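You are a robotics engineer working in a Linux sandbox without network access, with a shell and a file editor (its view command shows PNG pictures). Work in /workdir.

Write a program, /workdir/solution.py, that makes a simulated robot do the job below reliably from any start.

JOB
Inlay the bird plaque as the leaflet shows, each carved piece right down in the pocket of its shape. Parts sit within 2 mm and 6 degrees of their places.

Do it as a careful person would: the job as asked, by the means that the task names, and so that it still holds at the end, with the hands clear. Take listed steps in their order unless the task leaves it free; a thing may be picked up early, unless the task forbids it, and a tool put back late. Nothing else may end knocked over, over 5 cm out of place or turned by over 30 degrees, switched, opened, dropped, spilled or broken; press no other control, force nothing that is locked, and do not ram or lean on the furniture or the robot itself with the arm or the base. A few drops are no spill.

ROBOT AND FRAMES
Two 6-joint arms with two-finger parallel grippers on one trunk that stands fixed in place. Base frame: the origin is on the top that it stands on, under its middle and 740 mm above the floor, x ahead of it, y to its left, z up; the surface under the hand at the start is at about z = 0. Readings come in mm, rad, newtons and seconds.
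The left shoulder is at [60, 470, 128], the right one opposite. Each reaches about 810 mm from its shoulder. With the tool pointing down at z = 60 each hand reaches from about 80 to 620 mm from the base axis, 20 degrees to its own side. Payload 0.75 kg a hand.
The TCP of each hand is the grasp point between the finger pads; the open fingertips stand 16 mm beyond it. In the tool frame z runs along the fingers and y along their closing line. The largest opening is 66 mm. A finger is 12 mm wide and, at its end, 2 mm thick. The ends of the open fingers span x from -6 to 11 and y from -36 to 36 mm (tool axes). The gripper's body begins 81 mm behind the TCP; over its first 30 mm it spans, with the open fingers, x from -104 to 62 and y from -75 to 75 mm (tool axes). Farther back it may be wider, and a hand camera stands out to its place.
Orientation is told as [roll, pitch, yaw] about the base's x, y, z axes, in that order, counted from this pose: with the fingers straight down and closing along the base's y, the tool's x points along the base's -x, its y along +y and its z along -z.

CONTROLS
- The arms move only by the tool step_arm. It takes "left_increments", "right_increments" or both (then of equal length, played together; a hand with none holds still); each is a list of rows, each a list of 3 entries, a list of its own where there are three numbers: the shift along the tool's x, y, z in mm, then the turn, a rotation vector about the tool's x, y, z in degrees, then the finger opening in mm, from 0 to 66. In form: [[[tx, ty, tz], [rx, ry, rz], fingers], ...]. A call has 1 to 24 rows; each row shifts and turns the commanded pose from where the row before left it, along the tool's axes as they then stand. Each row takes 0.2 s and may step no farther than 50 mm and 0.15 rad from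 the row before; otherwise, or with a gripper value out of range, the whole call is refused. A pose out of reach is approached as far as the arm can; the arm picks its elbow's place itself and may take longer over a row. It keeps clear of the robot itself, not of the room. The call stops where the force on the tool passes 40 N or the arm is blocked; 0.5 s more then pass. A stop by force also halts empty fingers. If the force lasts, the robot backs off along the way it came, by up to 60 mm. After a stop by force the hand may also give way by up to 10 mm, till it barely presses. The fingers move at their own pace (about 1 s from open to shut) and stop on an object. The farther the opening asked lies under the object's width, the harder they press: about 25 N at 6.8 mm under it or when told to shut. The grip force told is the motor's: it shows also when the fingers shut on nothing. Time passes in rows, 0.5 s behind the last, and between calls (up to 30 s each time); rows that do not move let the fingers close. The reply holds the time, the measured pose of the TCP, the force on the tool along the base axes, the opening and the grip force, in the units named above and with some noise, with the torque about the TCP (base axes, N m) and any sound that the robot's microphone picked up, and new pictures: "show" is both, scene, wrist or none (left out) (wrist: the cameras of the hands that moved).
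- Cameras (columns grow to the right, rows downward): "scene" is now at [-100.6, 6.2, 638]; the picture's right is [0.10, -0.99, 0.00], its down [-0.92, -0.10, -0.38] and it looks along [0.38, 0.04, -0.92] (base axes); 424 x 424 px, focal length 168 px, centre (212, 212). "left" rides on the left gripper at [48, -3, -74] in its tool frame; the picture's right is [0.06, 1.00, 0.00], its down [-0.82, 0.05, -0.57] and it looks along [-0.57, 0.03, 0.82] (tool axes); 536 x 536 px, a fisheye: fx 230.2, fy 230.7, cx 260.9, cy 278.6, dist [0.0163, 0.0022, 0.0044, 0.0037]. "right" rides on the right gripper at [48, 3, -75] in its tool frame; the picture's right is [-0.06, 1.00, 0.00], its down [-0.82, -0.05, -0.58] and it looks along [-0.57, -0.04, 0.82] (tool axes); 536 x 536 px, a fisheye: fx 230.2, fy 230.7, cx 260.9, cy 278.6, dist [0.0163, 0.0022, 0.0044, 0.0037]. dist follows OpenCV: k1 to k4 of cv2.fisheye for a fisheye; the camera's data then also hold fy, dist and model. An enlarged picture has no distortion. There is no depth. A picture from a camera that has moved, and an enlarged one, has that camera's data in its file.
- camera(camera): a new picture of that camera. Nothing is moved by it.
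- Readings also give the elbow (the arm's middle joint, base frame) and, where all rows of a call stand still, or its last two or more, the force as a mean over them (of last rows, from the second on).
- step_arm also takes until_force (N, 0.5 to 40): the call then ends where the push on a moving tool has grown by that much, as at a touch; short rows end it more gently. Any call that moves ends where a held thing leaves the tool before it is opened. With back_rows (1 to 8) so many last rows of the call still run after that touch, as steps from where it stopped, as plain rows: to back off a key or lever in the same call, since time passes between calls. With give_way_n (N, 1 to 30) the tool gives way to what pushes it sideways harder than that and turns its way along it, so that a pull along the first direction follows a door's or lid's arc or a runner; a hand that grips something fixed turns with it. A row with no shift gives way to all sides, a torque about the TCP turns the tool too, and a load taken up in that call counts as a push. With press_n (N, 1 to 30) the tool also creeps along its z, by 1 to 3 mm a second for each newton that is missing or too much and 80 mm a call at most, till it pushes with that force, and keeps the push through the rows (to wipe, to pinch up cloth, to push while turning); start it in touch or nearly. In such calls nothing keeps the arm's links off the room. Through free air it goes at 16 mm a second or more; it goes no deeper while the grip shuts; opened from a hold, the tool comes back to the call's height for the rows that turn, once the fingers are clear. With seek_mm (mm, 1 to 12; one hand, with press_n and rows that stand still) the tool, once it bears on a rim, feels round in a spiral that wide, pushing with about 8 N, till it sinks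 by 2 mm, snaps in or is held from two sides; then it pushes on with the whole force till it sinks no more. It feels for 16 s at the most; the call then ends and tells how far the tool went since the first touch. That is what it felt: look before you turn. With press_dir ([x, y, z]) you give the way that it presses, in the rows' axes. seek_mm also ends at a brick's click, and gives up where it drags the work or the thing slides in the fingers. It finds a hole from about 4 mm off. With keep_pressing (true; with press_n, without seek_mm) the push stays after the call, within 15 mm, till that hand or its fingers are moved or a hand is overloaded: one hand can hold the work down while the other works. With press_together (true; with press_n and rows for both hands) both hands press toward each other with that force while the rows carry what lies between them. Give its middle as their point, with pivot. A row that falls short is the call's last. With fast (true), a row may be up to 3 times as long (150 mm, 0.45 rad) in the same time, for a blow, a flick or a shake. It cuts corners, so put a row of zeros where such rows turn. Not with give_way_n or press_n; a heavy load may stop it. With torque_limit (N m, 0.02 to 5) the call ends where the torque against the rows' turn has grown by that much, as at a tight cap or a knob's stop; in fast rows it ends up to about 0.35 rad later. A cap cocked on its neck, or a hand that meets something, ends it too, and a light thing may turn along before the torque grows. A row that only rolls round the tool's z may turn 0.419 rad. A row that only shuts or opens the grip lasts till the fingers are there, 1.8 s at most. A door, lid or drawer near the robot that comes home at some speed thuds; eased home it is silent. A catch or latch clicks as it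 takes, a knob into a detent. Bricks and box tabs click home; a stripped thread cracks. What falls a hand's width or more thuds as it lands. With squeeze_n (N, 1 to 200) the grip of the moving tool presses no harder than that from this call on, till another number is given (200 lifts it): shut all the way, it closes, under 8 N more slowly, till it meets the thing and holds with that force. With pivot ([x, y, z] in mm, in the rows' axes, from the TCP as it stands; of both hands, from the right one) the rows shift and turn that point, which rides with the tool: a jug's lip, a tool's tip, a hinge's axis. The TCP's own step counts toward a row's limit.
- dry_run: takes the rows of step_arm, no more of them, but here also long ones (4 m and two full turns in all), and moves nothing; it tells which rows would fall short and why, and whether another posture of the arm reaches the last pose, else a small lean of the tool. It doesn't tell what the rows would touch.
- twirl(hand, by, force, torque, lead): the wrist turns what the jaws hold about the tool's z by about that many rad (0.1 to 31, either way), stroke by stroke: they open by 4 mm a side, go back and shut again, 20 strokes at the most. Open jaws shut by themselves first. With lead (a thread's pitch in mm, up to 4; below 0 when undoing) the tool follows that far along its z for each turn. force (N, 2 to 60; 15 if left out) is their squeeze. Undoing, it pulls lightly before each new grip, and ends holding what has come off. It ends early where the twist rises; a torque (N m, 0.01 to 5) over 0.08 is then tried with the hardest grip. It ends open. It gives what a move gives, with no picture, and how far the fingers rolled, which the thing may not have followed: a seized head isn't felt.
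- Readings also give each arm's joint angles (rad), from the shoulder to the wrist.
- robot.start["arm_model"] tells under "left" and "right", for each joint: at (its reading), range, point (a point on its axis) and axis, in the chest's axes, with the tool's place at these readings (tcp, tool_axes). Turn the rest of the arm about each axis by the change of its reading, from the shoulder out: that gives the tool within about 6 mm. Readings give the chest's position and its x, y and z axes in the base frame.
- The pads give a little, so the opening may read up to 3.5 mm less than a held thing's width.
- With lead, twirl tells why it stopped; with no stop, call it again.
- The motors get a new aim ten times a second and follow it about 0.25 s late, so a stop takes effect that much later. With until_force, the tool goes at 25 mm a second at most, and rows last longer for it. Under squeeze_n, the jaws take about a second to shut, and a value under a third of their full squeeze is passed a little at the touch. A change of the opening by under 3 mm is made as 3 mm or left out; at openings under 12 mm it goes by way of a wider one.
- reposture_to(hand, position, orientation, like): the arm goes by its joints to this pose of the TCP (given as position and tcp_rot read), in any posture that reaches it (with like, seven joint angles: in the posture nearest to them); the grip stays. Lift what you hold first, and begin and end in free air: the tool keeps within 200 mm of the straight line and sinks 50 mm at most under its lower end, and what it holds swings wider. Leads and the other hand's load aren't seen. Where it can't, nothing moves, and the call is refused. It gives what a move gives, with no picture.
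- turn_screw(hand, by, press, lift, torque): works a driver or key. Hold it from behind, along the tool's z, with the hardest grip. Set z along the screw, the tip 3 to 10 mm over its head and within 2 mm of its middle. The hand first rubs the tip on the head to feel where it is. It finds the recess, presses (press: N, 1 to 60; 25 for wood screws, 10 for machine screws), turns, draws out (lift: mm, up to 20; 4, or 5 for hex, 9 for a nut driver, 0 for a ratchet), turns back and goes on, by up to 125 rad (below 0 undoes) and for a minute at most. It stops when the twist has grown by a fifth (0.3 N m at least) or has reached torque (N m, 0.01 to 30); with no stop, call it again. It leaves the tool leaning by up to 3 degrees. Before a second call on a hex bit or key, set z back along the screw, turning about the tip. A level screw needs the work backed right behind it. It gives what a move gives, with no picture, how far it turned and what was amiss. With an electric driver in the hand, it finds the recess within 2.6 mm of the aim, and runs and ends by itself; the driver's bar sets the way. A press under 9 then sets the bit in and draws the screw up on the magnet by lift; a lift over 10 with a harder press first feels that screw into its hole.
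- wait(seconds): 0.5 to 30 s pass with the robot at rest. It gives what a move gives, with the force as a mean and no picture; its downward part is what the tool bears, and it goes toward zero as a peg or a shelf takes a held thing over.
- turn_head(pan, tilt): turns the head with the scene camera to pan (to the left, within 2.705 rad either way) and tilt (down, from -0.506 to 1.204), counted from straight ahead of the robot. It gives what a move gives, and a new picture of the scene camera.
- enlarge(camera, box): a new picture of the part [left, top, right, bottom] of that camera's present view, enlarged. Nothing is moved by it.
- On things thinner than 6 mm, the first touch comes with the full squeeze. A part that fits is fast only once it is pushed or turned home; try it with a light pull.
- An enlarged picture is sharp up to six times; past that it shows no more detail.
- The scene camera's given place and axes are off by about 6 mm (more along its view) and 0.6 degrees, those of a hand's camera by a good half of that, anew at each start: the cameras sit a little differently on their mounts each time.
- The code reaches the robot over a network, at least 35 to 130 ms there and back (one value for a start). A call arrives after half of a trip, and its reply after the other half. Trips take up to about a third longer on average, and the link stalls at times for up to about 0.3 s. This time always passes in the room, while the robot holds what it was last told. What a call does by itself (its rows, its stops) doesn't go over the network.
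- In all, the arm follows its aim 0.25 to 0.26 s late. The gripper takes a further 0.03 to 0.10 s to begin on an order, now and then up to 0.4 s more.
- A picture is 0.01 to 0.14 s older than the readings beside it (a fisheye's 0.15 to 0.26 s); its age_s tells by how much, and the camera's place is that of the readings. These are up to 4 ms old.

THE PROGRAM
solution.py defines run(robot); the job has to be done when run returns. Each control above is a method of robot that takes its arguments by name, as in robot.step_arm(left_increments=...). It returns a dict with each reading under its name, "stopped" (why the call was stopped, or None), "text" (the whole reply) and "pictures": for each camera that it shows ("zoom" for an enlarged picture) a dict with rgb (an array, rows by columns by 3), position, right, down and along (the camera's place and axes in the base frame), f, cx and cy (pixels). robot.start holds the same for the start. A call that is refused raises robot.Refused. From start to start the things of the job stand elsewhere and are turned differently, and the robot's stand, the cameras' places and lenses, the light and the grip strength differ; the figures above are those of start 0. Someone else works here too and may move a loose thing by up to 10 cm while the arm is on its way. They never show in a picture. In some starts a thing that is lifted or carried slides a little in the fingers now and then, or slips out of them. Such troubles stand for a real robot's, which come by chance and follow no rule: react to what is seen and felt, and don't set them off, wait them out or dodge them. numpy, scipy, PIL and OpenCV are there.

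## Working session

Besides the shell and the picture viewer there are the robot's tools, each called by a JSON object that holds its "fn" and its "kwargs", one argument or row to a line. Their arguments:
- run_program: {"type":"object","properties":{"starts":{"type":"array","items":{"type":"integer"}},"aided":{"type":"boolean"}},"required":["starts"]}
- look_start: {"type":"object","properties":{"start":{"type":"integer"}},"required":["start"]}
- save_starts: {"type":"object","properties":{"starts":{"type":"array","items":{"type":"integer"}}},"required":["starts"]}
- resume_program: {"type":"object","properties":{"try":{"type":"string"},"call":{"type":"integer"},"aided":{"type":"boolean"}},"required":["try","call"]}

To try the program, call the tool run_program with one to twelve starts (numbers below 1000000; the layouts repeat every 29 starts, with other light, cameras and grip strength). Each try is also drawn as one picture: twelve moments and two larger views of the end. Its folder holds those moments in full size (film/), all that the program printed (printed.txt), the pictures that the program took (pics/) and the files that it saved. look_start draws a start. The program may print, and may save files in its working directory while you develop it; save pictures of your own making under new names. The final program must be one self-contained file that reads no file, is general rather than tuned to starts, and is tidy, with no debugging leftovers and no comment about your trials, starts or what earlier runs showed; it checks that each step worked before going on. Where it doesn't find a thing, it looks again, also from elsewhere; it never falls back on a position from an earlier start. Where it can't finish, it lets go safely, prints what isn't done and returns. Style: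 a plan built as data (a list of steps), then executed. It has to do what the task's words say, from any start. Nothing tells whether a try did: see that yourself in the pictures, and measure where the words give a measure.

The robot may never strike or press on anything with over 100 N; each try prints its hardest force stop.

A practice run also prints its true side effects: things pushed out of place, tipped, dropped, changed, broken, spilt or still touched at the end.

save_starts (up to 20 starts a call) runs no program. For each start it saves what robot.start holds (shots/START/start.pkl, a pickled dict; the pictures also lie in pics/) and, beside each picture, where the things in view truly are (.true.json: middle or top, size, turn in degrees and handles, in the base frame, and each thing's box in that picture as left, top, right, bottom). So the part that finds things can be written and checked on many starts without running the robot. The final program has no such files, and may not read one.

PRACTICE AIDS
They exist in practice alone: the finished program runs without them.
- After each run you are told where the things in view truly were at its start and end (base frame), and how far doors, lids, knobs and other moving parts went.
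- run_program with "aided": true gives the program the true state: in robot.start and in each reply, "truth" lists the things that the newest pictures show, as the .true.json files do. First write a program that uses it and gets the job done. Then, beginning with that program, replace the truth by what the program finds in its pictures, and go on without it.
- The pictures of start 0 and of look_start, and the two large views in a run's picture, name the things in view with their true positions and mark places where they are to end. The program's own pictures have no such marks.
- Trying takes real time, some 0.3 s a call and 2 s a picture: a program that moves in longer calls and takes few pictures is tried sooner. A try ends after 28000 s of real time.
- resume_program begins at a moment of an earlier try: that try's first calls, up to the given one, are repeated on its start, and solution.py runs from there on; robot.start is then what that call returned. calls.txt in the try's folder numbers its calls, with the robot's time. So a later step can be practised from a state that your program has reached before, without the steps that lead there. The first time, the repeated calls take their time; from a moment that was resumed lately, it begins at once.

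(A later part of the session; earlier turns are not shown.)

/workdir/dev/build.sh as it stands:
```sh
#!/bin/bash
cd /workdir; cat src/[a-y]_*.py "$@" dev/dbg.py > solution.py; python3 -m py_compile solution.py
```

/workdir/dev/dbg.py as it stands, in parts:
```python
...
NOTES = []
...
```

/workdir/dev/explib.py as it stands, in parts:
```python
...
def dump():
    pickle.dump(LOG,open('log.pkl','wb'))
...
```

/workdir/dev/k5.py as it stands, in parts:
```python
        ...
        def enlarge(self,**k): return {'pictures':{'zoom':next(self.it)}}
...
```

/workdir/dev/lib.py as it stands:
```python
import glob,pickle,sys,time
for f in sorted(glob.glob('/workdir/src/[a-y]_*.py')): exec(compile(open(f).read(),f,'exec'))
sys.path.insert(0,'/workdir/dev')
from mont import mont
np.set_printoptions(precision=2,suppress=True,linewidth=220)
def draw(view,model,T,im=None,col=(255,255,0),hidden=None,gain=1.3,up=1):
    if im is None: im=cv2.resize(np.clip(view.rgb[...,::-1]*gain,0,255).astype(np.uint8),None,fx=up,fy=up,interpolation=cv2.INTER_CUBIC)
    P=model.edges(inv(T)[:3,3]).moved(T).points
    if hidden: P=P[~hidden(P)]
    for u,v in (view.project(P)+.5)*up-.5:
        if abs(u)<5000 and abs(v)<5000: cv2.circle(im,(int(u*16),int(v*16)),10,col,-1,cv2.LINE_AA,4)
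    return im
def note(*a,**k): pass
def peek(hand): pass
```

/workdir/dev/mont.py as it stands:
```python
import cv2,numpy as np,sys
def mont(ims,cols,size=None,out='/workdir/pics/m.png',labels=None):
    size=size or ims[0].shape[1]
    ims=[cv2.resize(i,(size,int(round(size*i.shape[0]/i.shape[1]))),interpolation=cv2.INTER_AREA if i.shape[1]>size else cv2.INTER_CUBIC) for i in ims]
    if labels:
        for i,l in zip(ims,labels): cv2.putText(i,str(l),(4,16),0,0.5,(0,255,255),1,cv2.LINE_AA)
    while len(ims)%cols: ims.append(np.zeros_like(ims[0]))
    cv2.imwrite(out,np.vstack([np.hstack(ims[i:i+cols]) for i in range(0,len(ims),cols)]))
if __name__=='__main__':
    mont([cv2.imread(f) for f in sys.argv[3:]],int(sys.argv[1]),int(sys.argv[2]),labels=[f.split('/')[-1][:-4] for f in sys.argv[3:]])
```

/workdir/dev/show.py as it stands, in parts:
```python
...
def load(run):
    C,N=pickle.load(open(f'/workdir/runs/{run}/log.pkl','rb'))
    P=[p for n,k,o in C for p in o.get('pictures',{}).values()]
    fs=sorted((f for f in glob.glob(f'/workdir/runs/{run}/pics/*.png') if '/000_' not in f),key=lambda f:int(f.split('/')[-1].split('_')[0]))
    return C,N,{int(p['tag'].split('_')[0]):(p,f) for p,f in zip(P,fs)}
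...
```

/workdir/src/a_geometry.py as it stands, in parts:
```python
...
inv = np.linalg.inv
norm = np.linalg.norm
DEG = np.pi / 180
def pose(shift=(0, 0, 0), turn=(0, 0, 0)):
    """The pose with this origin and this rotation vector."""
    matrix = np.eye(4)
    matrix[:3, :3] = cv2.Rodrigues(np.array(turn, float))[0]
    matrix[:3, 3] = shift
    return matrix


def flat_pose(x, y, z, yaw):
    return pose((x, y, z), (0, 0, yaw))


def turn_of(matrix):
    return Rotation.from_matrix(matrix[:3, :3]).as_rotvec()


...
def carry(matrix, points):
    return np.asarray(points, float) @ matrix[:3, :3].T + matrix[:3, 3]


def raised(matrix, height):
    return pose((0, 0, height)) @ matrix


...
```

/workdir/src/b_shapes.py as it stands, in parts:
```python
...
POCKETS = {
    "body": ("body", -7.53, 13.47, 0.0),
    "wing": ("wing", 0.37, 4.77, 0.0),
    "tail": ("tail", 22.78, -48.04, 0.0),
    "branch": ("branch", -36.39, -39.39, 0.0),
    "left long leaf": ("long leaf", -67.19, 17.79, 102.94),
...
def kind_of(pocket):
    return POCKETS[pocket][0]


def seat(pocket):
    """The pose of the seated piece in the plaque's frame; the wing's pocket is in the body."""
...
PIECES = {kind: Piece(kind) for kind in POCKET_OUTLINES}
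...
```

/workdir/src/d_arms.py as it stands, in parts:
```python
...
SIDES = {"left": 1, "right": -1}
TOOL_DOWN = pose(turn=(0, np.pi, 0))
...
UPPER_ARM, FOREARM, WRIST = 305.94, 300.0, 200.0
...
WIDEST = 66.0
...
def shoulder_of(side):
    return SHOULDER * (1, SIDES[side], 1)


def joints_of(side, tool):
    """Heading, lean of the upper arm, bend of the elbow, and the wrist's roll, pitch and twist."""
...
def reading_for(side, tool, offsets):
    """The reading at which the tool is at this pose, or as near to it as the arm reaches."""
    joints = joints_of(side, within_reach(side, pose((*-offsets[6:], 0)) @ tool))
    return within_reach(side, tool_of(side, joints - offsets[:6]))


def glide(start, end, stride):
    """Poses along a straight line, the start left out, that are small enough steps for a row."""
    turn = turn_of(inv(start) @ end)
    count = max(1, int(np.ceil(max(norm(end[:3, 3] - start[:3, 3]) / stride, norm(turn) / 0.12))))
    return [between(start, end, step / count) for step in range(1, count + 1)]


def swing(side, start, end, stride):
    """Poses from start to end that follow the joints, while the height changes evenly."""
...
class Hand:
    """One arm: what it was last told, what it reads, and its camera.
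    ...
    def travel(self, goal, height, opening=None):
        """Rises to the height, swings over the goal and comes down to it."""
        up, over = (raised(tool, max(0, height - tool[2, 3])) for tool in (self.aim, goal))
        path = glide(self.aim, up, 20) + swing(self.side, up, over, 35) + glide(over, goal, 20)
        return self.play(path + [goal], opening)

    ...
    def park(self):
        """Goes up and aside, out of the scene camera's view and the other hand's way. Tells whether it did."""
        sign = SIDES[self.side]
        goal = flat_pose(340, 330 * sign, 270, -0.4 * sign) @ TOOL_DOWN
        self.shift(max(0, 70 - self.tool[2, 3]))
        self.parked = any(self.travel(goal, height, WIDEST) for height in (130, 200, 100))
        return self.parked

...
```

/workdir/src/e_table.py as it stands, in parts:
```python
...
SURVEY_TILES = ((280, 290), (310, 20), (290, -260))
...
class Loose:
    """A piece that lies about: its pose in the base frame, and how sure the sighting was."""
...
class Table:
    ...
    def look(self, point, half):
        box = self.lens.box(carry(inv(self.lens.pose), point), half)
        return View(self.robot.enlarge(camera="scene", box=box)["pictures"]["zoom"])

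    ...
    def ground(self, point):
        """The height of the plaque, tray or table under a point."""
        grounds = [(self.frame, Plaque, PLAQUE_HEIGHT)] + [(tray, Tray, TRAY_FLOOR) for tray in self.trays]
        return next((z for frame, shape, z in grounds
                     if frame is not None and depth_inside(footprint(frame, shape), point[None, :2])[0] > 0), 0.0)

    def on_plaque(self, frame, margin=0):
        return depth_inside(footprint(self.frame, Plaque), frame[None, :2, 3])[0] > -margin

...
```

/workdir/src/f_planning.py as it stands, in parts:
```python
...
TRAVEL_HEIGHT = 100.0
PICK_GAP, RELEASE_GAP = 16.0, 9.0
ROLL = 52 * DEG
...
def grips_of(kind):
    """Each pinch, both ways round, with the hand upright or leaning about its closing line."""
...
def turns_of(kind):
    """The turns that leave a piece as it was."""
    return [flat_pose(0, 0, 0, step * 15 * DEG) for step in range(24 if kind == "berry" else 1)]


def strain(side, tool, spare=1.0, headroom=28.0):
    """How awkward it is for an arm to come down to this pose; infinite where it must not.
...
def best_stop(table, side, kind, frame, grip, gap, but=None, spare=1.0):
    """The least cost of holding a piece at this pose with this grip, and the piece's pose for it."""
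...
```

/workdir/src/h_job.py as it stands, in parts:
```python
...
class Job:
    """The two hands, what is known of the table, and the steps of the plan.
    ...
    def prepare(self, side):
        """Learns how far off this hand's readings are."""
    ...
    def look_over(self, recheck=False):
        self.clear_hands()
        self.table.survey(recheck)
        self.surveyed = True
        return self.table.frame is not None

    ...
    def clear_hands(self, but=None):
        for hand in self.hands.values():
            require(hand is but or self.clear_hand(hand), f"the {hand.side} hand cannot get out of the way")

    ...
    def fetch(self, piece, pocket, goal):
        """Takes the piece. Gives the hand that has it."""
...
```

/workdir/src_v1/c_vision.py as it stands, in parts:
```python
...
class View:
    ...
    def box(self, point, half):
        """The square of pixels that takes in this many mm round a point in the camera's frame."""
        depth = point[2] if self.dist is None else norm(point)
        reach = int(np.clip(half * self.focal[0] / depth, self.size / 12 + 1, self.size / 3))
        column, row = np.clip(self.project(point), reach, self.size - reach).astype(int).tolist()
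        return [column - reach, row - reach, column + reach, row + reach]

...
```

View /workdir/pics/m.png

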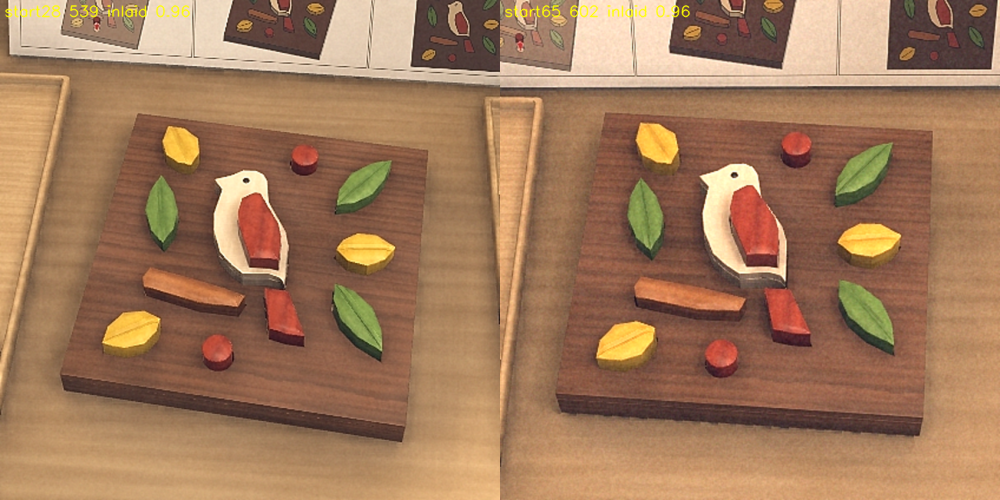

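```bash
cd /workdir; python3 dev/show.py 4 300 019_start20 $(grep "fit.*berry" runs/019_start20/log.txt | tail -9 | awk '{print $5}' | cut -d_ -f1 | sed 's/$/p/' | sed -n '1,5p;8,9p') 569p
```

```text
(no output)
```

View /workdir/pics/m.png

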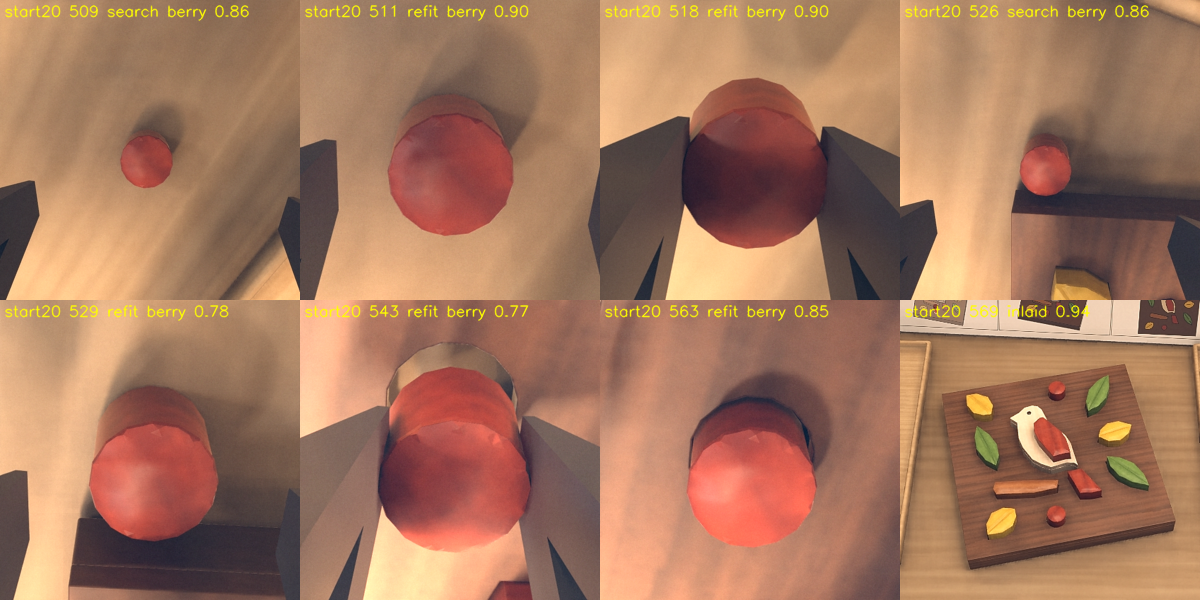

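```bash
cd /workdir; cat dev/x_tumble.py; ls shots | head -3; python3 -c "
import json,glob
f=sorted(glob.glob('/workdir/shots/0/**/*scene*.true.json',recursive=True))[0]; d=json.load(open(f)); print(str(d)[:900])"
```

```text
PEEK = []
def peek(hand):
    for table in PEEK: table.look(carry(hand.tool, (0, 0, 0)), 110)
def run(robot):
    job = Job(robot); t = job.table; PEEK.append(t)
    job.look_over()
    for side in SIDES: job.prepare(side)
    job.clear_hands()
    x = robot.start["left_position"][0]
    kinds = SETS[min(SETS, key=lambda k: abs(k - x))]
    places = []
    for kind in kinds:
        piece = [p for p in job.candidates(kind) if all(norm(p.frame[:2, 3] - w[:2]) > 30 for w in places)][0]
        side = "left" if piece.frame[1, 3] > 0 else "right"; hand = job.hands[side]
        job.clear_hands(but=hand)
        grips = [g for g in grips_of(kind) if g.width < grips_of(kind)[0].width + 0.1]
        cost, grip, frame = min(((g.cost + best_stop(t, side, kind, piece.frame, g, PICK_GAP, piece)[0], g, best_stop(t, side, kind, piece.frame, g, PICK_GAP, piece)[1]) for g in grips), key=lambda o: o[0])
        try:
            pick(hand, t, piece, grip, frame); check_held(hand)
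        except Trouble as e:
            job.look_over()
            print("Looking", e); continue
        goal = choose_tumble(t, side, hand.held, (1, -1))
        print("TUMBLE", kind, side, goal[:3, 3].round(), joints_of(side, goal).round(2))
        where = carry(goal @ hand.held.frame, PIECES[kind].middle)
        tumble(hand, goal)
        where = where - 10 * unit(goal[:3, 2] * (1, 1, 0)); where[2] = t.ground(where) + 10
        t.loose.append(Loose(kind, flat_pose(*where[:2], 0, yaw_of(goal))))
        places.append(where)
        for yaw in (-135, -45, 45, 135):
            tool = flat_pose(*where[:2], 70, np.arctan2(*(where - shoulder_of(side))[1::-1]) + yaw * DEG) @ TOOL_DOWN
            if strain(side, tool, 0) == np.inf: continue
            hand.travel(tool, 70, WIDEST); v = hand.look(where, PIECES[kind].radius + 25)
            print("VIEW", kind, v.tag); NOTES.append(dict(what="view " + kind, tag=v.tag, cam=v.pose, px=np.zeros((0, 2)), support=0, where=where, hand=dict(side=side, camera=hand.camera, width=hand.width, held=None)))
    job.clear_hands(); t.survey(False)
    for p in places: t.look(p, 140)
SETS = {330.2: ("short leaf", "short leaf", "branch", "berry"), 331.4: ("body", "long leaf"), 322.6: ("wing", "tail", "short leaf")}
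0
1
10
{'time_s': 0.0, 'things': [{'name': 'walnut plaque', 'centre': [318.0, 22.0, 12.0], 'size': [210.0, 210.0, 24.0], 'yaw': -77.0, 'tilt': 0, 'foot_top_z': [0.0, 24.0], 'box': [192, 156, 246, 204]}, {'name': 'bird body', 'centre': [401.0, 350.0, 16.0], 'size': [58.0, 86.0, 20.0], 'yaw': -102.0, 'tilt': 0, 'foot_top_z': [6.0, 26.0], 'box': [142, 148, 154, 166]}, {'name': 'bird wing', 'centre': [411.0, 246.0, 15.0], 'size': [31.0, 51.0, 18.0], 'yaw': -65.0, 'tilt': 0, 'foot_top_z': [6.0, 25.0], 'box': [167, 152, 176, 163]}, {'name': 'bird tail', 'centre': [325.0, 234.0, 16.0], 'size': [29.0, 30.0, 20.0], 'yaw': -125.0, 'tilt': 0, 'foot_top_z': [6.0, 26.0], 'box': [166, 168, 173, 177]}, {'name': 'branch', 'centre': [281.0, 351.0, 15.0], 'size': [66.0, 15.0, 18.0], 'yaw': -80.0, 'tilt': 0, 'foot_top_z': [6.0, 24.0], 'box': [133, 176, 150, 181]}, {'name': 'long leaf', 'centre': [396.0, -176.0, 1
```

```bash
cd /workdir; cat > dev/x_drop.py <<'EOF'
NAMES = {"body": "bird body", "wing": "bird wing", "tail": "bird tail"}
def run(robot):
    job = Job(robot); t = job.table
    rng = np.random.default_rng(int(abs(robot.start["left_position"][0]) * 1000))
    job.look_over()
    for side in SIDES: job.prepare(side)
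    job.clear_hands()
    fresh = list(t.loose); done = []
    for pocket in POCKETS:
        kind = kind_of(pocket)
        try:
            goal = t.frame @ seat(pocket)
            piece = [p for p in fresh if p.kind == kind][0]; fresh.remove(piece)
            hand = job.fetch(piece, pocket, goal); side = hand.side
            cost, frame = best_stop(t, side, kind, goal, hand.held.grip, RELEASE_GAP, spare=0.4)
            end = frame @ inv(hand.held.frame)
            if cost == np.inf: end = pose((goal[:3, 3] - hand.tool[:3, 3]) * (0.8, 0.8, 0)) @ hand.tool
            up, over = (raised(tool, max(0, TRAVEL_HEIGHT - tool[2, 3])) for tool in (hand.aim, end))
            path = glide(hand.aim, up, 20) + swing(side, up, over, 35)
            k = int(rng.integers(0, max(1, len(path) - 3)))
            commands = [hand.command] + [reading_for(side, a, hand.offsets) for a in path[:k + 4]][:24]
            steps = [inv(a) @ b for a, b in zip(commands, commands[1:])]
            rows = [[s[:3, 3].tolist(), (turn_of(s) / DEG).tolist(), 0.0 if i < k else hand.width + 5] for i, s in enumerate(steps)]
            o = robot.step_arm(**{side + "_increments": rows}); hand.note(o); hand.command = commands[-1] if not o["stopped"] else hand.reading
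            hand.held = None; hand.park()
            things = []
            for tile in SURVEY_TILES:
                o = robot.enlarge(camera="scene", box=t.lens.box(carry(inv(t.lens.pose), (*tile, 20)), 245)); things += o["truth"]
            known = [p.frame[:2, 3] for p in fresh if p.kind == kind] + [w[:2] for kk, w in done if kk == kind]
            mine = [x for x in things if x["name"] == NAMES.get(kind, kind) and all(norm(np.array(x["centre"][:2]) - q) > 14 for q in known)]
            if not mine: print("Looking DROP", kind, "unseen"); continue
            truth = mine[0]; where = np.array(truth["centre"], float); done.append((kind, where))
            print("DROP", kind, "row", k, "of", len(path), where, "tilt", truth["tilt"], "z", truth["foot_top_z"], "ground", t.ground(where))
            t.loose.append(Loose(kind, flat_pose(*where[:2], t.ground(where), 0)))
            NOTES.append(dict(what="scene " + kind, tag="%03d_zoom" % (len(robot.calls)), px=np.zeros((0, 2)), support=0, truth=truth, things=things, plaque=t.frame, trays=t.trays))
            side = "left" if where[1] > 0 else "right"; hand = job.hands[side]; shots = 0
            for yaw, back, z, half in ((-45, 0, 45, 38), (45, 0, 22, 9), (135, 0, 45, 38), (-135, 0, 22, 9)):
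                tool = flat_pose(*where[:2], max(truth["foot_top_z"][1] + z + 2, 62 * t.on_plaque(pose(where), 40)), np.arctan2(*(where - shoulder_of(side))[1::-1]) + yaw * DEG) @ TOOL_DOWN
                if strain(side, tool, 0) == np.inf or shots > 2: continue
                shots += 1
                hand.travel(tool, 90, WIDEST); v = hand.look(where, PIECES[kind].radius + half)
                NOTES.append(dict(what="view " + kind, tag=v.tag, cam=v.pose, px=np.zeros((0, 2)), support=0, where=where, truth=truth, hand=dict(side=side, camera=hand.camera, width=hand.width, held=None)))
        except (Trouble, IndexError) as e:
            print("Looking", e)
    job.clear_hands()
EOF
dev/build.sh dev/x_drop.py
```

```text
(no output)
```

{"fn": "run_program", "kwargs": {
  "starts": [0,1,2,3],
  "aided": true
}}

```text
start 0: the program ran to its end; ended at 469 s after 306 calls; force stops 0; side effects: none; picture: runs/020_start0/film.png
truly, at the start (base frame, mm): walnut plaque middle [318.0, 22.0, 12.0], turned -77.0 degrees; bird body middle [401.0, 350.0, 16.0], turned -102.0 degrees; bird wing middle [411.0, 246.0, 15.0], turned -65.0 degrees; bird tail middle [325.0, 234.0, 16.0], turned -125.0 degrees; branch middle [281.0, 351.0, 15.0], turned -80.0 degrees; long leaf middle [396.0, -176.0, 15.0], turned -91.0 degrees; long leaf middle [395.0, -252.0, 15.0], turned -106.0 degrees; long leaf middle [393.0, -328.0, 15.0], turned -151.0 degrees; short leaf middle [291.0, -174.0, 15.0], turned -121.0 degrees; short leaf middle [291.0, -250.0, 15.0], turned -81.0 degrees; short leaf middle [289.0, -325.0, 15.0], turned -26.0 degrees; berry middle [119.0, 283.0, 9.0], turned -159.0 degrees; berry middle [260.0, 215.0, 15.0], turned -90.0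 degrees; leaf tray middle [350.0, -252.0, 8.0], turned -91.0 degrees; bird tray middle [355.0, 305.0, 8.0], turned -90.0 degrees; leaflet middle [612.0, 25.0, 133.0], turned -90.0 degrees
truly, at the end (base frame, mm): walnut plaque middle [318.0, 22.0, 12.0], turned -77.0 degrees; bird body middle [407.0, 202.0, 27.0], turned -164.0 degrees; bird wing middle [411.0, 249.0, 15.0], turned -70.0 degrees; bird tail middle [322.0, 142.0, 10.0], turned -163.0 degrees; branch middle [272.0, 356.0, 15.0], turned -80.0 degrees; long leaf middle [300.0, -102.0, 10.0], turned -174.0 degrees; long leaf middle [482.0, -107.0, 9.0], turned 122.0 degrees; long leaf middle [431.0, -313.0, 15.0], turned 34.0 degrees; short leaf middle [252.0, 15.0, 33.0], turned 91.0 degrees; short leaf middle [314.0, -241.0, 15.0], turned -73.0 degrees; short leaf middle [353.0, -101.0, 12.0], turned 2.0 degrees; berry middle [106.0, 134.0, 9.0], turned -141.0 degrees; berry middle [286.0, 109.0, 33.0], turned 120.0 degrees; bird tray middle [355.0, 305.0, 8.0], turned -90.0 degrees; leaf tray middle [350.0, -252.0, 8.0], turned -91.0 degrees; duster middle [321.0, -521.0, 19.0], its own corners [[269.0, -541.0, 7.0], [227.0, -470.0, 1.0], [317.0, -547.0, 44.0], [369.0, -599.0, 1.0]], 21% lying open
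#71 STOP lag left [-11.   6. -33.]
#71 Looking the hand was stopped at the wing

start 1: the program ran to its end; ended at 486 s after 310 calls; force stops 0; side effects: none; picture: runs/020_start1/film.png
truly, at the start (base frame, mm): walnut plaque middle [359.0, 4.0, 12.0], turned -80.0 degrees; bird body middle [401.0, 350.0, 16.0], turned -102.0 degrees; bird wing middle [411.0, 246.0, 15.0], turned -65.0 degrees; bird tail middle [325.0, 234.0, 16.0], turned -125.0 degrees; branch middle [281.0, 351.0, 15.0], turned -80.0 degrees; long leaf middle [401.0, -187.0, 15.0], turned -90.0 degrees; long leaf middle [400.0, -263.0, 15.0], turned -105.0 degrees; long leaf middle [400.0, -340.0, 15.0], turned -150.0 degrees; short leaf middle [296.0, -188.0, 15.0], turned -120.0 degrees; short leaf middle [296.0, -263.0, 15.0], turned -80.0 degrees; short leaf middle [296.0, -338.0, 15.0], turned -25.0 degrees; berry middle [84.0, 250.0, 9.0], turned -85.0 degrees; berry middle [260.0, 215.0, 15.0], turned -90.0 degrees; leaf tray middle [355.0, -265.0, 8.0], turned -90.0 degrees; bird tray middle [355.0, 305.0, 8.0], turned -90.0 degrees; leaflet middle [600.0, 20.0, 133.0], turned -90.0 degrees
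truly, at the end (base frame, mm): walnut plaque middle [359.0, 4.0, 12.0], turned -80.0 degrees; bird body middle [424.0, 299.0, 16.0], turned -98.0 degrees; bird wing middle [343.0, 136.0, 9.0], turned -36.0 degrees; bird tail middle [400.0, 252.0, 16.0], turned -122.0 degrees; branch middle [269.0, 352.0, 15.0], turned -91.0 degrees; long leaf middle [401.0, -155.0, 16.0], turned -11.0 degrees; long leaf middle [470.0, -157.0, 16.0], turned -179.0 degrees; long leaf middle [441.0, -257.0, 16.0], turned 89.0 degrees; short leaf middle [314.0, -30.0, 31.0], turned -24.0 degrees; short leaf middle [354.0, -178.0, 15.0], turned 75.0 degrees; short leaf middle [341.0, -296.0, 18.0], turned -146.0 degrees; berry middle [196.0, 201.0, 9.0], turned -101.0 degrees; berry middle [342.0, 79.0, 33.0], turned -26.0 degrees; bird tray middle [355.0, 305.0, 8.0], turned -90.0 degrees; leaf tray middle [355.0, -265.0, 8.0], turned -90.0 degrees; duster middle [321.0, -521.0, 19.0], its own corners [[269.0, -541.0, 7.0], [227.0, -470.0, 1.0], [317.0, -547.0, 44.0], [369.0, -599.0, 1.0]], 21% lying open
#92 Looking the tail is not where it was

start 2: the program ran to its end; ended at 470 s after 297 calls; force stops 0; side effects: none; picture: runs/020_start2/film.png
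truly, at the start (base frame, mm): walnut plaque middle [351.0, 16.0, 12.0], turned -74.0 degrees; bird body middle [401.0, 350.0, 16.0], turned -102.0 degrees; bird wing middle [411.0, 246.0, 15.0], turned -65.0 degrees; bird tail middle [325.0, 234.0, 16.0], turned -125.0 degrees; branch middle [281.0, 351.0, 15.0], turned -80.0 degrees; long leaf middle [401.0, -187.0, 15.0], turned -90.0 degrees; long leaf middle [400.0, -263.0, 15.0], turned -105.0 degrees; long leaf middle [400.0, -340.0, 15.0], turned -150.0 degrees; short leaf middle [296.0, -188.0, 15.0], turned -120.0 degrees; short leaf middle [296.0, -263.0, 15.0], turned -80.0 degrees; short leaf middle [296.0, -338.0, 15.0], turned -25.0 degrees; berry middle [160.0, 355.0, 9.0], turned 99.0 degrees; berry middle [260.0, 215.0, 15.0], turned -90.0 degrees; bird tray middle [355.0, 305.0, 8.0], turned -90.0 degrees; leaf tray middle [355.0, -265.0, 8.0], turned -90.0 degrees; leaflet middle [600.0, 20.0, 133.0], turned -90.0 degrees
truly, at the end (base frame, mm): walnut plaque middle [351.0, 16.0, 12.0], turned -74.0 degrees; bird body middle [394.0, 352.0, 16.0], turned -102.0 degrees; bird wing middle [392.0, 100.0, 33.0], turned -56.0 degrees; bird tail middle [342.0, 162.0, 10.0], turned -107.0 degrees; branch middle [305.0, 285.0, 13.0], turned -77.0 degrees; long leaf middle [401.0, -203.0, 16.0], turned 161.0 degrees; long leaf middle [401.0, -240.0, 16.0], turned -179.0 degrees; long leaf middle [476.0, -122.0, 10.0], turned 179.0 degrees; short leaf middle [220.0, -65.0, 12.0], turned -53.0 degrees; short leaf middle [392.0, -108.0, 9.0], turned 108.0 degrees; short leaf middle [354.0, -162.0, 15.0], turned -145.0 degrees; berry middle [160.0, 355.0, 9.0], turned 99.0 degrees; berry middle [253.0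, 111.0, 9.0], turned -103.0 degrees; bird tray middle [355.0, 305.0, 8.0], turned -90.0 degrees; leaf tray middle [355.0, -265.0, 8.0], turned -90.0 degrees; duster middle [321.0, -521.0, 19.0], its own corners [[269.0, -541.0, 7.0], [227.0, -470.0, 1.0], [317.0, -547.0, 44.0], [369.0, -599.0, 1.0]], 21% lying open
#295 Looking the berry is out of reach

start 3: the program ran to its end; ended at 500 s after 331 calls; force stops 0; side effects: none; picture: runs/020_start3/film.png
truly, at the start (base frame, mm): walnut plaque middle [350.0, 6.0, 12.0], turned 86.0 degrees; bird body middle [401.0, 350.0, 16.0], turned -102.0 degrees; bird wing middle [411.0, 245.0, 15.0], turned -65.0 degrees; bird tail middle [325.0, 234.0, 16.0], turned -125.0 degrees; branch middle [282.0, 351.0, 15.0], turned -80.0 degrees; long leaf middle [401.0, -187.0, 15.0], turned -90.0 degrees; long leaf middle [400.0, -264.0, 15.0], turned -105.0 degrees; long leaf middle [400.0, -340.0, 15.0], turned -150.0 degrees; short leaf middle [296.0, -188.0, 15.0], turned -120.0 degrees; short leaf middle [296.0, -263.0, 15.0], turned -80.0 degrees; short leaf middle [296.0, -338.0, 15.0], turned -25.0 degrees; berry middle [127.0, 275.0, 9.0], turned -151.0 degrees; berry middle [260.0, 215.0, 15.0], turned -90.0 degrees; leaf tray middle [355.0, -265.0, 8.0], turned -90.0 degrees; bird tray middle [355.0, 305.0, 8.0], turned -90.0 degrees; leaflet middle [609.0, 37.0, 133.0], turned -90.0 degrees
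truly, at the end (base frame, mm): walnut plaque middle [350.0, 6.0, 12.0], turned 86.0 degrees; bird body middle [439.0, 100.0, 34.0], turned -139.0 degrees; bird wing middle [361.0, 259.0, 19.0], turned 93.0 degrees; bird tail middle [320.0, 143.0, 7.0], turned 179.0 degrees; branch middle [394.0, 223.0, 15.0], turned 16.0 degrees; long leaf middle [420.0, -116.0, 12.0], turned -88.0 degrees; long leaf middle [407.0, -228.0, 15.0], turned 87.0 degrees; long leaf middle [391.0, -329.0, 15.0], turned -140.0 degrees; short leaf middle [311.0, -184.0, 15.0], turned -123.0 degrees; short leaf middle [295.0, -283.0, 18.0], turned -12.0 degrees; short leaf middle [321.0, -331.0, 18.0], turned 48.0 degrees; berry middle [27.0, 254.0, 9.0], turned -92.0 degrees; berry middle [257.0, 219.0, 15.0], turned -83.0 degrees; bird tray middle [355.0, 305.0, 8.0], turned -90.0 degrees; leaf tray middle [355.0, -265.0, 8.0], turned -90.0 degrees; duster middle [321.0, -521.0, 19.0], its own corners [[269.0, -541.0, 7.0], [227.0, -470.0, 1.0], [316.0, -547.0, 44.0], [369.0, -599.0, 1.0]], 21% lying open
```

```bash
cd /workdir; for s in 0 1 2 3; do echo "# $s"; grep DROP runs/020_start$s/log.txt | sed 's/DROP //; s/  */ /g' | cut -c1-110; done; grep -n "#29[0-5]" runs/020_start2/log.txt | cut -c1-200
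```

```text
# 0
#53 body row 7 of 13 [407. 210. 27.] tilt 90 z [-18.0, 71.0] ground 6.3
#91 tail row 6 of 11 [322. 142. 10.] tilt 90 z [-7.0, 28.0] ground 0.0
#116 branch row 1 of 13 [272. 356. 15.] tilt 0 z [6.0, 24.0] ground 6.3
#139 long leaf row 0 of 16 [ 431. -313. 15.] tilt 180 z [6.0, 25.0] ground 6.3
#161 long leaf row 6 of 10 [ 482. -107. 9.] tilt 0 z [0.0, 19.0] ground 0.0
#180 long leaf row 15 of 22 [ 308. -102. 10.] tilt 90 z [-5.0, 26.0] ground 0.0
#203 short leaf row 10 of 14 [ 353. -101. 12.] tilt 90 z [-7.0, 30.0] ground 0.0
#227 short leaf row 2 of 15 [ 314. -241. 15.] tilt 0 z [6.0, 25.0] ground 6.3
#251 short leaf row 25 of 32 [252. 15. 33.] tilt 0 z [24.0, 43.0] ground 24.0
#274 berry row 9 of 19 [106. 134. 9.] tilt 0 z [0.0, 19.0] ground 0.0
#298 berry row 17 of 26 [286. 109. 33.] tilt 90 z [21.0, 45.0] ground 24.0
# 1
#51 body row 5 of 14 [424. 299. 16.] tilt 0 z [6.0, 26.0] ground 6.3
#78 wing row 6 of 11 [343. 136. 9.] tilt 180 z [0.0, 19.0] ground 0.0
#109 branch row 2 of 13 [269. 352. 15.] tilt 0 z [6.0, 24.0] ground 6.3
#132 long leaf row 6 of 16 [ 441. -257. 16.] tilt 90 z [2.0, 30.0] ground 6.3
#157 long leaf row 1 of 7 [ 396. -160. 16.] tilt 90 z [1.0, 32.0] ground 6.3
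#179 long leaf row 7 of 20 [ 470. -157. 16.] tilt 90 z [1.0, 32.0] ground 6.3
#201 short leaf row 4 of 17 [ 341. -296. 18.] tilt 90 z [-1.0, 36.0] ground 6.3
#224 short leaf row 5 of 15 [ 354. -178. 15.] tilt 180 z [6.0, 25.0] ground 6.3
#251 short leaf row 17 of 28 [314. -30. 31.] tilt 24 z [15.0, 48.0] ground 24.0
#276 berry row 8 of 12 [342. 79. 33.] tilt 90 z [21.0, 45.0] ground 24.0
#302 berry row 8 of 22 [196. 201. 9.] tilt 90 z [-3.0, 21.0] ground 0.0
# 2
#50 body row 2 of 13 [394. 352. 16.] tilt 0 z [6.0, 26.0] ground 6.3
#75 wing row 5 of 9 [392. 100. 33.] tilt 0 z [24.0, 43.0] ground 24.0
#99 tail row 6 of 11 [342. 162. 10.] tilt 0 z [0.0, 20.0] ground 0.0
#123 branch row 5 of 13 [305. 285. 13.] tilt 90 z [5.0, 22.0] ground 6.3
#147 long leaf row 11 of 17 [ 476. -122. 10.] tilt 90 z [-3.0, 23.0] ground 0.0
#169 long leaf row 2 of 8 [ 401. -203. 16.] tilt 90 z [2.0, 30.0] ground 6.3
#194 long leaf row 0 of 19 [ 401. -240. 16.] tilt 90 z [1.0, 32.0] ground 6.3
#217 short leaf row 10 of 15 [ 361. -155. 15.] tilt 0 z [6.0, 25.0] ground 6.3
#243 short leaf row 9 of 14 [ 392. -108. 9.] tilt 180 z [0.0, 19.0] ground 0.0
#266 short leaf row 16 of 31 [220. -65. 12.] tilt 90 z [-6.0, 30.0] ground 0.0
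#289 berry row 5 of 11 [253. 111. 9.] tilt 90 z [-4.0, 22.0] ground 0.0
# 3
#51 body row 16 of 28 [439. 100. 34.] tilt 180 z [24.0, 44.0] ground 24.0
#77 wing row 9 of 26 [361. 259. 19.] tilt 90 z [-6.0, 43.0] ground 6.3
#100 tail row 6 of 25 [320. 143. 7.] tilt 90 z [-13.0, 26.0] ground 0.0
#124 branch row 14 of 27 [394. 223. 15.] tilt 180 z [6.0, 24.0] ground 6.3
#148 long leaf row 4 of 19 [ 391. -329. 15.] tilt 0 z [6.0, 25.0] ground 6.3
#176 long leaf row 1 of 26 [ 407. -228. 15.] tilt 180 z [6.0, 25.0] ground 6.3
#200 long leaf row 4 of 11 [ 420. -116. 12.] tilt 23 z [-2.0, 26.0] ground 0.0
#226 short leaf row 7 of 25 [ 321. -331. 18.] tilt 90 z [-1.0, 36.0] ground 6.3
#252 short leaf row 0 of 16 [ 295. -283. 18.] tilt 90 z [0.0, 36.0] ground 6.3
#281 short leaf row 1 of 9 [ 311. -184. 15.] tilt 0 z [6.0, 25.0] ground 6.3
#307 berry row 4 of 12 [ 27. 254. 9.] tilt 90 z [-2.0, 21.0] ground 0.0
#323 berry row 3 of 12 [257. 219. 15.] tilt 0 z [6.0, 25.0] ground 6.3
115:#295 Looking the berry is out of reach
```

```bash
cd /workdir; cat > dev/r1.py <<'EOF'
exec(open('/workdir/dev/lib.py').read())
for kind in ("berry","long leaf"):
  print(kind)
  for x in range(560,-20,-30):
    row=''
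    for y in range(520,-1,-20):
        best=[]
        for yaw in ([0] if kind=="berry" else (0,60,120)):
            f=flat_pose(x,y,0,yaw*DEG)
            best.append(min(g.cost+strain("left",f@t@g.tool) for g in grips_of(kind) for t in turns_of(kind)))
        ok=np.isfinite(best).sum()
        row+=('#' if ok==len(best) else '.' if ok==0 else str(ok))
    print('%4d'%x,row)
EOF
python3 dev/r1.py | pr -2 -t -w 80; python3 - <<'EOF'
import json,glob
P=[]
for s in range(29):
    d=json.load(open(sorted(glob.glob(f'/workdir/shots/{s}/**/*scene*.true.json',recursive=True))[0]))
    P+=[(s,t['centre'][:2]) for t in d['things'] if t['name']=='berry' and t['centre'][2]<12]
print(P)
EOF
```

```text
berry					long leaf
 560 ...........................	 560 ...........................
 530 ...........................	 530 ...........................
 500 ...........................	 500 ...........................
 470 ....#######################	 470 ....11111111111111111111111
 440 ..#########################	 440 ...122##################222
 410 ..#########################	 410 ...1#######################
 380 ..#########################	 380 ...2#######################
 350 ..#########################	 350 ...2#######################
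 320 ..#########################	 320 ...2#######################
 290 ..#########################	 290 ...1#######################
 260 ....#######################	 260 ....22#####################
 230 ....#######################	 230 ....11222##################
 200 ........###################	 200 ........222################
 170 .........##################	 170 .........112###############
 140 ..........#################	 140 ..........11###############
 110 ...........################	 110 ...........12##############
  80 ...........################	  80 ...........12#############1
  50 ...........################	  50 ...........222########21111
  20 ...........################	  20 ...........12########2..111
 -10 ...........###########...#.	 -10 ...........12########1.....
[(0, [119.0, 283.0]), (1, [84.0, 250.0]), (2, [160.0, 355.0]), (3, [127.0, 275.0]), (4, [138.0, 303.0]), (6, [188.0, 335.0]), (9, [197.0, 276.0]), (11, [161.0, 271.0]), (15, [156.0, 253.0]), (16, [157.0, 258.0]), (18, [166.0, 258.0]), (20, [145.0, 263.0]), (22, [119.0, 252.0]), (26, [163.0, 293.0])]
```

```bash
cd /workdir; sed -n '/^def strain/,/^def crowding/p' src_v1/f_planning.py; ls runs | tr '\n' ' '; grep -h "grip.*at" runs/01[456]_start{2,31,60,35}/log.txt 2>/dev/null | grep "width 18" | cut -c1-90
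```

```text
def strain(side, tool, spare=1.0):
    """How awkward it is for an arm to come down to this pose; infinite where it must not.

    spare is the share of the usual margin that is kept for later corrections.
    """
    corners = carry(tool, HAND_CORNERS)
    leaflet = (500 + 0.35 * corners[:, 2] - corners[:, 0]).min()
    post = np.hypot(np.maximum(corners[:, 0], 0), corners[:, 1]).min()
    if (leaflet < 8 * spare or post < 40 + 15 * spare or np.abs(corners[:, 1]).max() > 535 - 15 * spare
            or corners[:, 2].min() < carry(tool, Fingers.TIP)[2] + 28 + 7 * spare):
        return np.inf
    cost = np.exp(-leaflet / 15)
    for stop, share in ((tool, spare), (raised(tool, max(25, TRAVEL_HEIGHT - tool[2, 3])), 0.3 * spare)):
        span = norm(stop[:3, 3] - WRIST * stop[:3, 2] - shoulder_of(side))
        _, upper, _, roll, pitch, twist = joints_of(side, stop)
        if (span > 598 - 12 * share or upper < 0.05 * share - 0.1 or abs(roll) > 1.2
                or not 0.3 < pitch < 2.17 - 0.1 * share or abs(twist) > 3.0 - 0.2 * share):
            return np.inf
        cost += np.exp((span - 586) / 20) + 0.04 * twist ** 2
    return cost


def crowding(table, tool, width, gap, but=None):
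002_start1 004_start0 005_start0 006_start0 007_start23 008_start0 009_start1 010_start13 010_start19 010_start2 010_start22 010_start5 010_start8 011_start10 011_start13 011_start16 011_start19 011_start2 011_start22 011_start5 011_start8 012_start2 012_start5 013_start19 013_start2 013_start5 014_start19 014_start2 014_start5 014_start9 015_start30 015_start32 015_start33 015_start38 016_start35 016_start36 016_start40 016_start41 016_start43 016_start44 016_start46 016_start47 016_start49 016_start50 016_start53 016_start54 017_start12 017_start3 017_start7 018_start12 018_start3 018_start7 019_start17 019_start20 019_start26 019_start27 019_start28 019_start65 020_start0 020_start1 020_start2 020_start3 #101  grip left 0.8 10 width 18 at [326. 230.   6.]
#140  grip right -0.2 10 width 18 at [313. -22.  21.]
#233  grip right -0.2 10 width 18 at [312. -22.  21.]
#283  grip right -0.2 10 width 18 at [311. -23.  21.]
#335  grip right -0.2 10 width 18 at [310. -23.  21.]
#365  grip right -0.3 0 width 18 at [160.   0.   0.]
#408  grip right -0.2 10 width 18 at [312. -22.  22.]
#467  grip right -0.2 10 width 18 at [311. -22.  21.]
#2082  grip left 0.6 20 width 18 at [262. 210.   6.]
#2134  grip left 2.1 30 width 18 at [162. 347.   0.]
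#2171  grip left 0.6 20 width 18 at [164. 332.   0.]
#2213  grip left 0.6 20 width 18 at [167. 320.   0.]
#2254  grip left 0.6 20 width 18 at [172. 308.   0.]
#2287  grip left -0.1 10 width 18 at [176. 295.   0.]
#2319  grip left -0.1 10 width 18 at [179. 280.   0.]
#2352  grip left -0.1 10 width 18 at [182. 266.   0.]
#2400  grip left -0.4 0 width 18 at [184. 255.   0.]
#94  grip left -0.1 0 width 18 at [347. 239.   6.]
#472  grip left 0.1 10 width 18 at [280. 218.   6.]
#520  grip left 0.4 20 width 18 at [206. 341.   0.]
```

```bash
cd /workdir; grep -l "#2134" runs/01[456]_start*/log.txt; f=$(grep -l "#2134  grip" runs/01[456]_start*/log.txt); awk '$1>="#2134" && $1<="#2175" && length($1)==5' $f | grep -v "cand\|fit survey" | cut -c1-170 | head -30; python3 - <<'EOF'
import pickle
s=pickle.load(open('/workdir/shots/2/start.pkl','rb'))
for j in s['arm_model']['left']['joints'] if 'joints' in s['arm_model']['left'] else s['arm_model']['left'].items(): print(j)
EOF
```

```text
runs/014_start19/log.txt
runs/014_start2/log.txt
runs/014_start5/log.txt
runs/014_start9/log.txt
#2134   fit refit berry 2134_zoom 0.93 43
#2134 RESULT upper berry [1.70 0.53 1.72 | -0.1 0.2 0.0] 0.93 t 2037.5
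#2134 ===== lower berry
#2134  grip left 2.1 30 width 18 at [162. 347.   0.]
#2137   fit search berry 2137_zoom 0.71 47
#2137   seen berry [12.83 12.55 4.06 | 1.4 -2.2 0.0]
#2138    nudge [ 2.9 -4.1  3.4] [-1.  -0.7 -0.1] need [-12  63  71   9 -60 -34] left [-2 11 11 -7 -3  2] lead [-6 15  6 -9  5  2] [0.5, -0.7, 1.3]
#2139    nudge [ 1.1 -1.3  1.3] [-0.5 -0.2  0.1] need [-2 11 11 -7 -3  2] left [-3  6  3 -2  0  0] lead [-8 20  8 -9  0  5] [0.7, -1.0, 1.3]
#2140    nudge [ 0.  -0.2 -0.3] [ 0.1 -0.1 -0.1] need [-3  6  3 -2  0  0] left [ 2 -2  0 -1  1  1] lead [ -6  17   7 -10   1   6] [0.6, -0.4, 0.6]
#2141   fit refit berry 2141_zoom 0.73 48
#2141   over grip [1.13 2.43 -0.95 | 0.2 0.3 -0.0]
#2142    nudge [-0.9 -0.3  0.1] [0.2 0.2 0.1] need [ 14  29   6   9 -30  -1] left [ 3 -3  3  4 -4  0] lead [-1 13  9 -4  0 -3] [-1.2, -0.9, 1.6]
#2143    nudge [ 0.2 -0.2  0.2] [ 0.2  0.2 -0. ] need [  3  30  15  10 -48 -16] left [-2 -3  4  1 -4 -5] lead [-3 12 11 -4  3 -7] [0.2, -0.7, 2.5]
#2143   at grip [0.02 -0.28 -0.28 | -0.2 -0.1 0.2]
#2146   fit refit berry 2146_zoom 0.60 30
#2146   held berry 0.6 moved [0.02 0.02 -0.17 | -0.1 -0.3 -0.0] width 16.8 17.7
#2149   fit refit berry 2149_zoom 0.64 42
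#2149   held berry 0.64 moved [-0.07 -0.01 0.12 | 0.3 0.2 -0.0] width 16.8 17.7
#2150   fit plaque 2150_left 0.50 245
#2150 Looking again: the plaque is not where it was.
#2153    nudge [0.7 1.8 2.2] [ 0.5 -0.2 -0.1] need [ -4  87  33   6 -90 -38] left [ -1   6   0  -5 -12  -1] lead [-6 13  9 -6  3 -2] [-0.1, 0.1, 0.5]
#2154    nudge [-0.1  1.4 -0.6] [ 0.7 -0.1 -0.1] need [ -1   6   0  -5 -12  -1] left [ 3 -8  0 -4 -5  4] lead [-3 11  8 -9 -1 -1] [-1.1, 0.9, 1.1]
#2155    nudge [-0.6  2.2 -1. ] [ 0.7  0.1 -0.1] need [  3   2   3  -2 -18  -1] left [ 2 -6 -4 -2 -2  1] lead [  2  14   9 -11   0  -2] [-0.5, -0.3, 0.0]
#2156    nudge [-0.1  1.5 -0.2] [0.4 0.3 0.2] need [  2   4   0   0 -15  -4] left [-5 -3  0  2 -4 -4] lead [ -3  16   9  -8  -3 -10] [0.4, -0.3, 6.2]
#2157    nudge [-0.1  1.4  2.1] [ 0.5 -0.3  0.3] need [ -5   7   3   4 -17  -9] left [  3   3   2  -2 -15   8] lead [ -1  22  15 -10 -15  -1] [-2.5, 0.1, 16.6]
#2158    nudge [0.2 1.  1.7] [ 0.6 -0.1  0.3] need [  3  10   4  -1 -23   5] left [  0   0   4  -1 -14   3] lead [  2  20  18 -11 -25   2] [-2.6, -0.3, 19.3]
#2159    nudge [0.2 1.1 1.3] [ 0.2 -0.1  0.2] need [  0   7   6   0 -24  -1] left [-2  4  0 -1 -7  1] lead [  1  25  17 -12 -29   4] [-2.9, 1.3, 21.3]
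#2160    nudge [0.5 1.2 0.7] [-0.1 -0.1  0.1] need [ -2  14   2   1 -19  -3] left [-3  6 -3 -2 -1  1] lead [ -8  29  14 -13 -27  -5] [-2.5, 1.5, 23.1]
#2161    nudge [0.2 1.1 3.1] [ 0.1 -0.3 -0. ] need [ -3  18   0   0 -15  -4] left [  2  12  -1  -3 -13   1] lead [ -5  39  14 -16 -40  -5] [-2.8, 5.3, 37.1]
#2161   set down [1.07 0.12 4.15 | 0.2 -0.2 -0.1]
('at', [0.906, 0.28466, 0.0, 1.23185, 0.00122, 1.64724, 0.89832])
('range', [[-3.05433, 3.05433], [-1.81514, 1.22173], [0.0, 0.0], [0.03491, 3.10669], [-3.05433, 3.05433], [-1.8326, 2.19911], [-3.05433, 3.05433]])
('point', [[60.0, 470.0, -48.0], [60.0, 470.0, 0.0], [60.0, 470.0, 0.0], [147.2, 358.7, 271.2], [270.4, 201.5, 282.1], [332.0, 122.9, 287.5], [330.5, 124.7, 182.7]])
('axis', [[0.0, 0.0, -1.0], [0.7871, 0.6169, 0.0], [0.0, 0.0, 0.0], [0.7871, 0.6169, 0.0], [-0.6159, 0.7859, -0.0541], [0.7871, 0.6168, -0.0012], [0.0147, -0.0168, 0.9998]])
('slides', [False, False, False, False, False, False, False])
('tcp', [329.2, 126.3, 87.8])
('tool_axes', [[-0.9999, 0.0069, 0.014], [0.0072, 0.9998, 0.0167], [-0.0139, 0.0168, -0.9998]])
```

```bash
cd /workdir; cat > dev/x_dry.py <<'EOF'
def run(robot):
    hand = Hand(robot, "left"); hand.park()
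    rng = np.random.default_rng(int(abs(robot.start["left_position"][0]) * 1000)); out = []
    while len(out) < 700:
        if rng.random() < 0.65:
            a, r = rng.uniform(-100, 10) * DEG, rng.uniform(70, 230); x, y = 60 + r * np.cos(a), 470 + r * np.sin(a)
        else:
            x, y = rng.uniform(-20, 160), rng.uniform(-60, 200)
        roll = 0 if rng.random() < 0.75 else rng.choice((-1, 1)) * ROLL
        tool = flat_pose(x, y, 22, rng.uniform(-np.pi, np.pi)) @ TOOL_DOWN @ pose(turn=(roll, 0, 0)) @ pose(turn=(0, rng.uniform(-45, 45) * DEG, 0))
        up = raised(tool, 75); ok = True
        for stop in (tool, up):
            span = norm(stop[:3, 3] - WRIST * stop[:3, 2] - shoulder_of("left"))
            _, upper, bend, ro, pitch, twist = joints_of("left", stop)
            if span > 595 or upper < -0.5 or abs(ro) > 1.3 or not 0.3 < pitch < 2.18 or abs(twist) > 3.0: ok = False
        if not ok: continue
        full = swing("left", hand.command, up, 1e3)
        path = [hand.command] + [full[int(k)] for k in np.linspace(0, len(full) - 1, 6)[1:]] + [tool]
        steps = [inv(a) @ b for a, b in zip(path, path[1:])]
        try:
            o = robot.dry_run(left_increments=[[s[:3, 3].tolist(), (turn_of(s) / DEG).tolist(), 66] for s in steps])
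        except robot.Refused as e:
            print("refused", e); continue
        out.append((tool, o["text"]))
    pickle.dump(out, open("dry.pkl", "wb"))
EOF
dev/build.sh dev/x_dry.py
```

```text
(no output)
```

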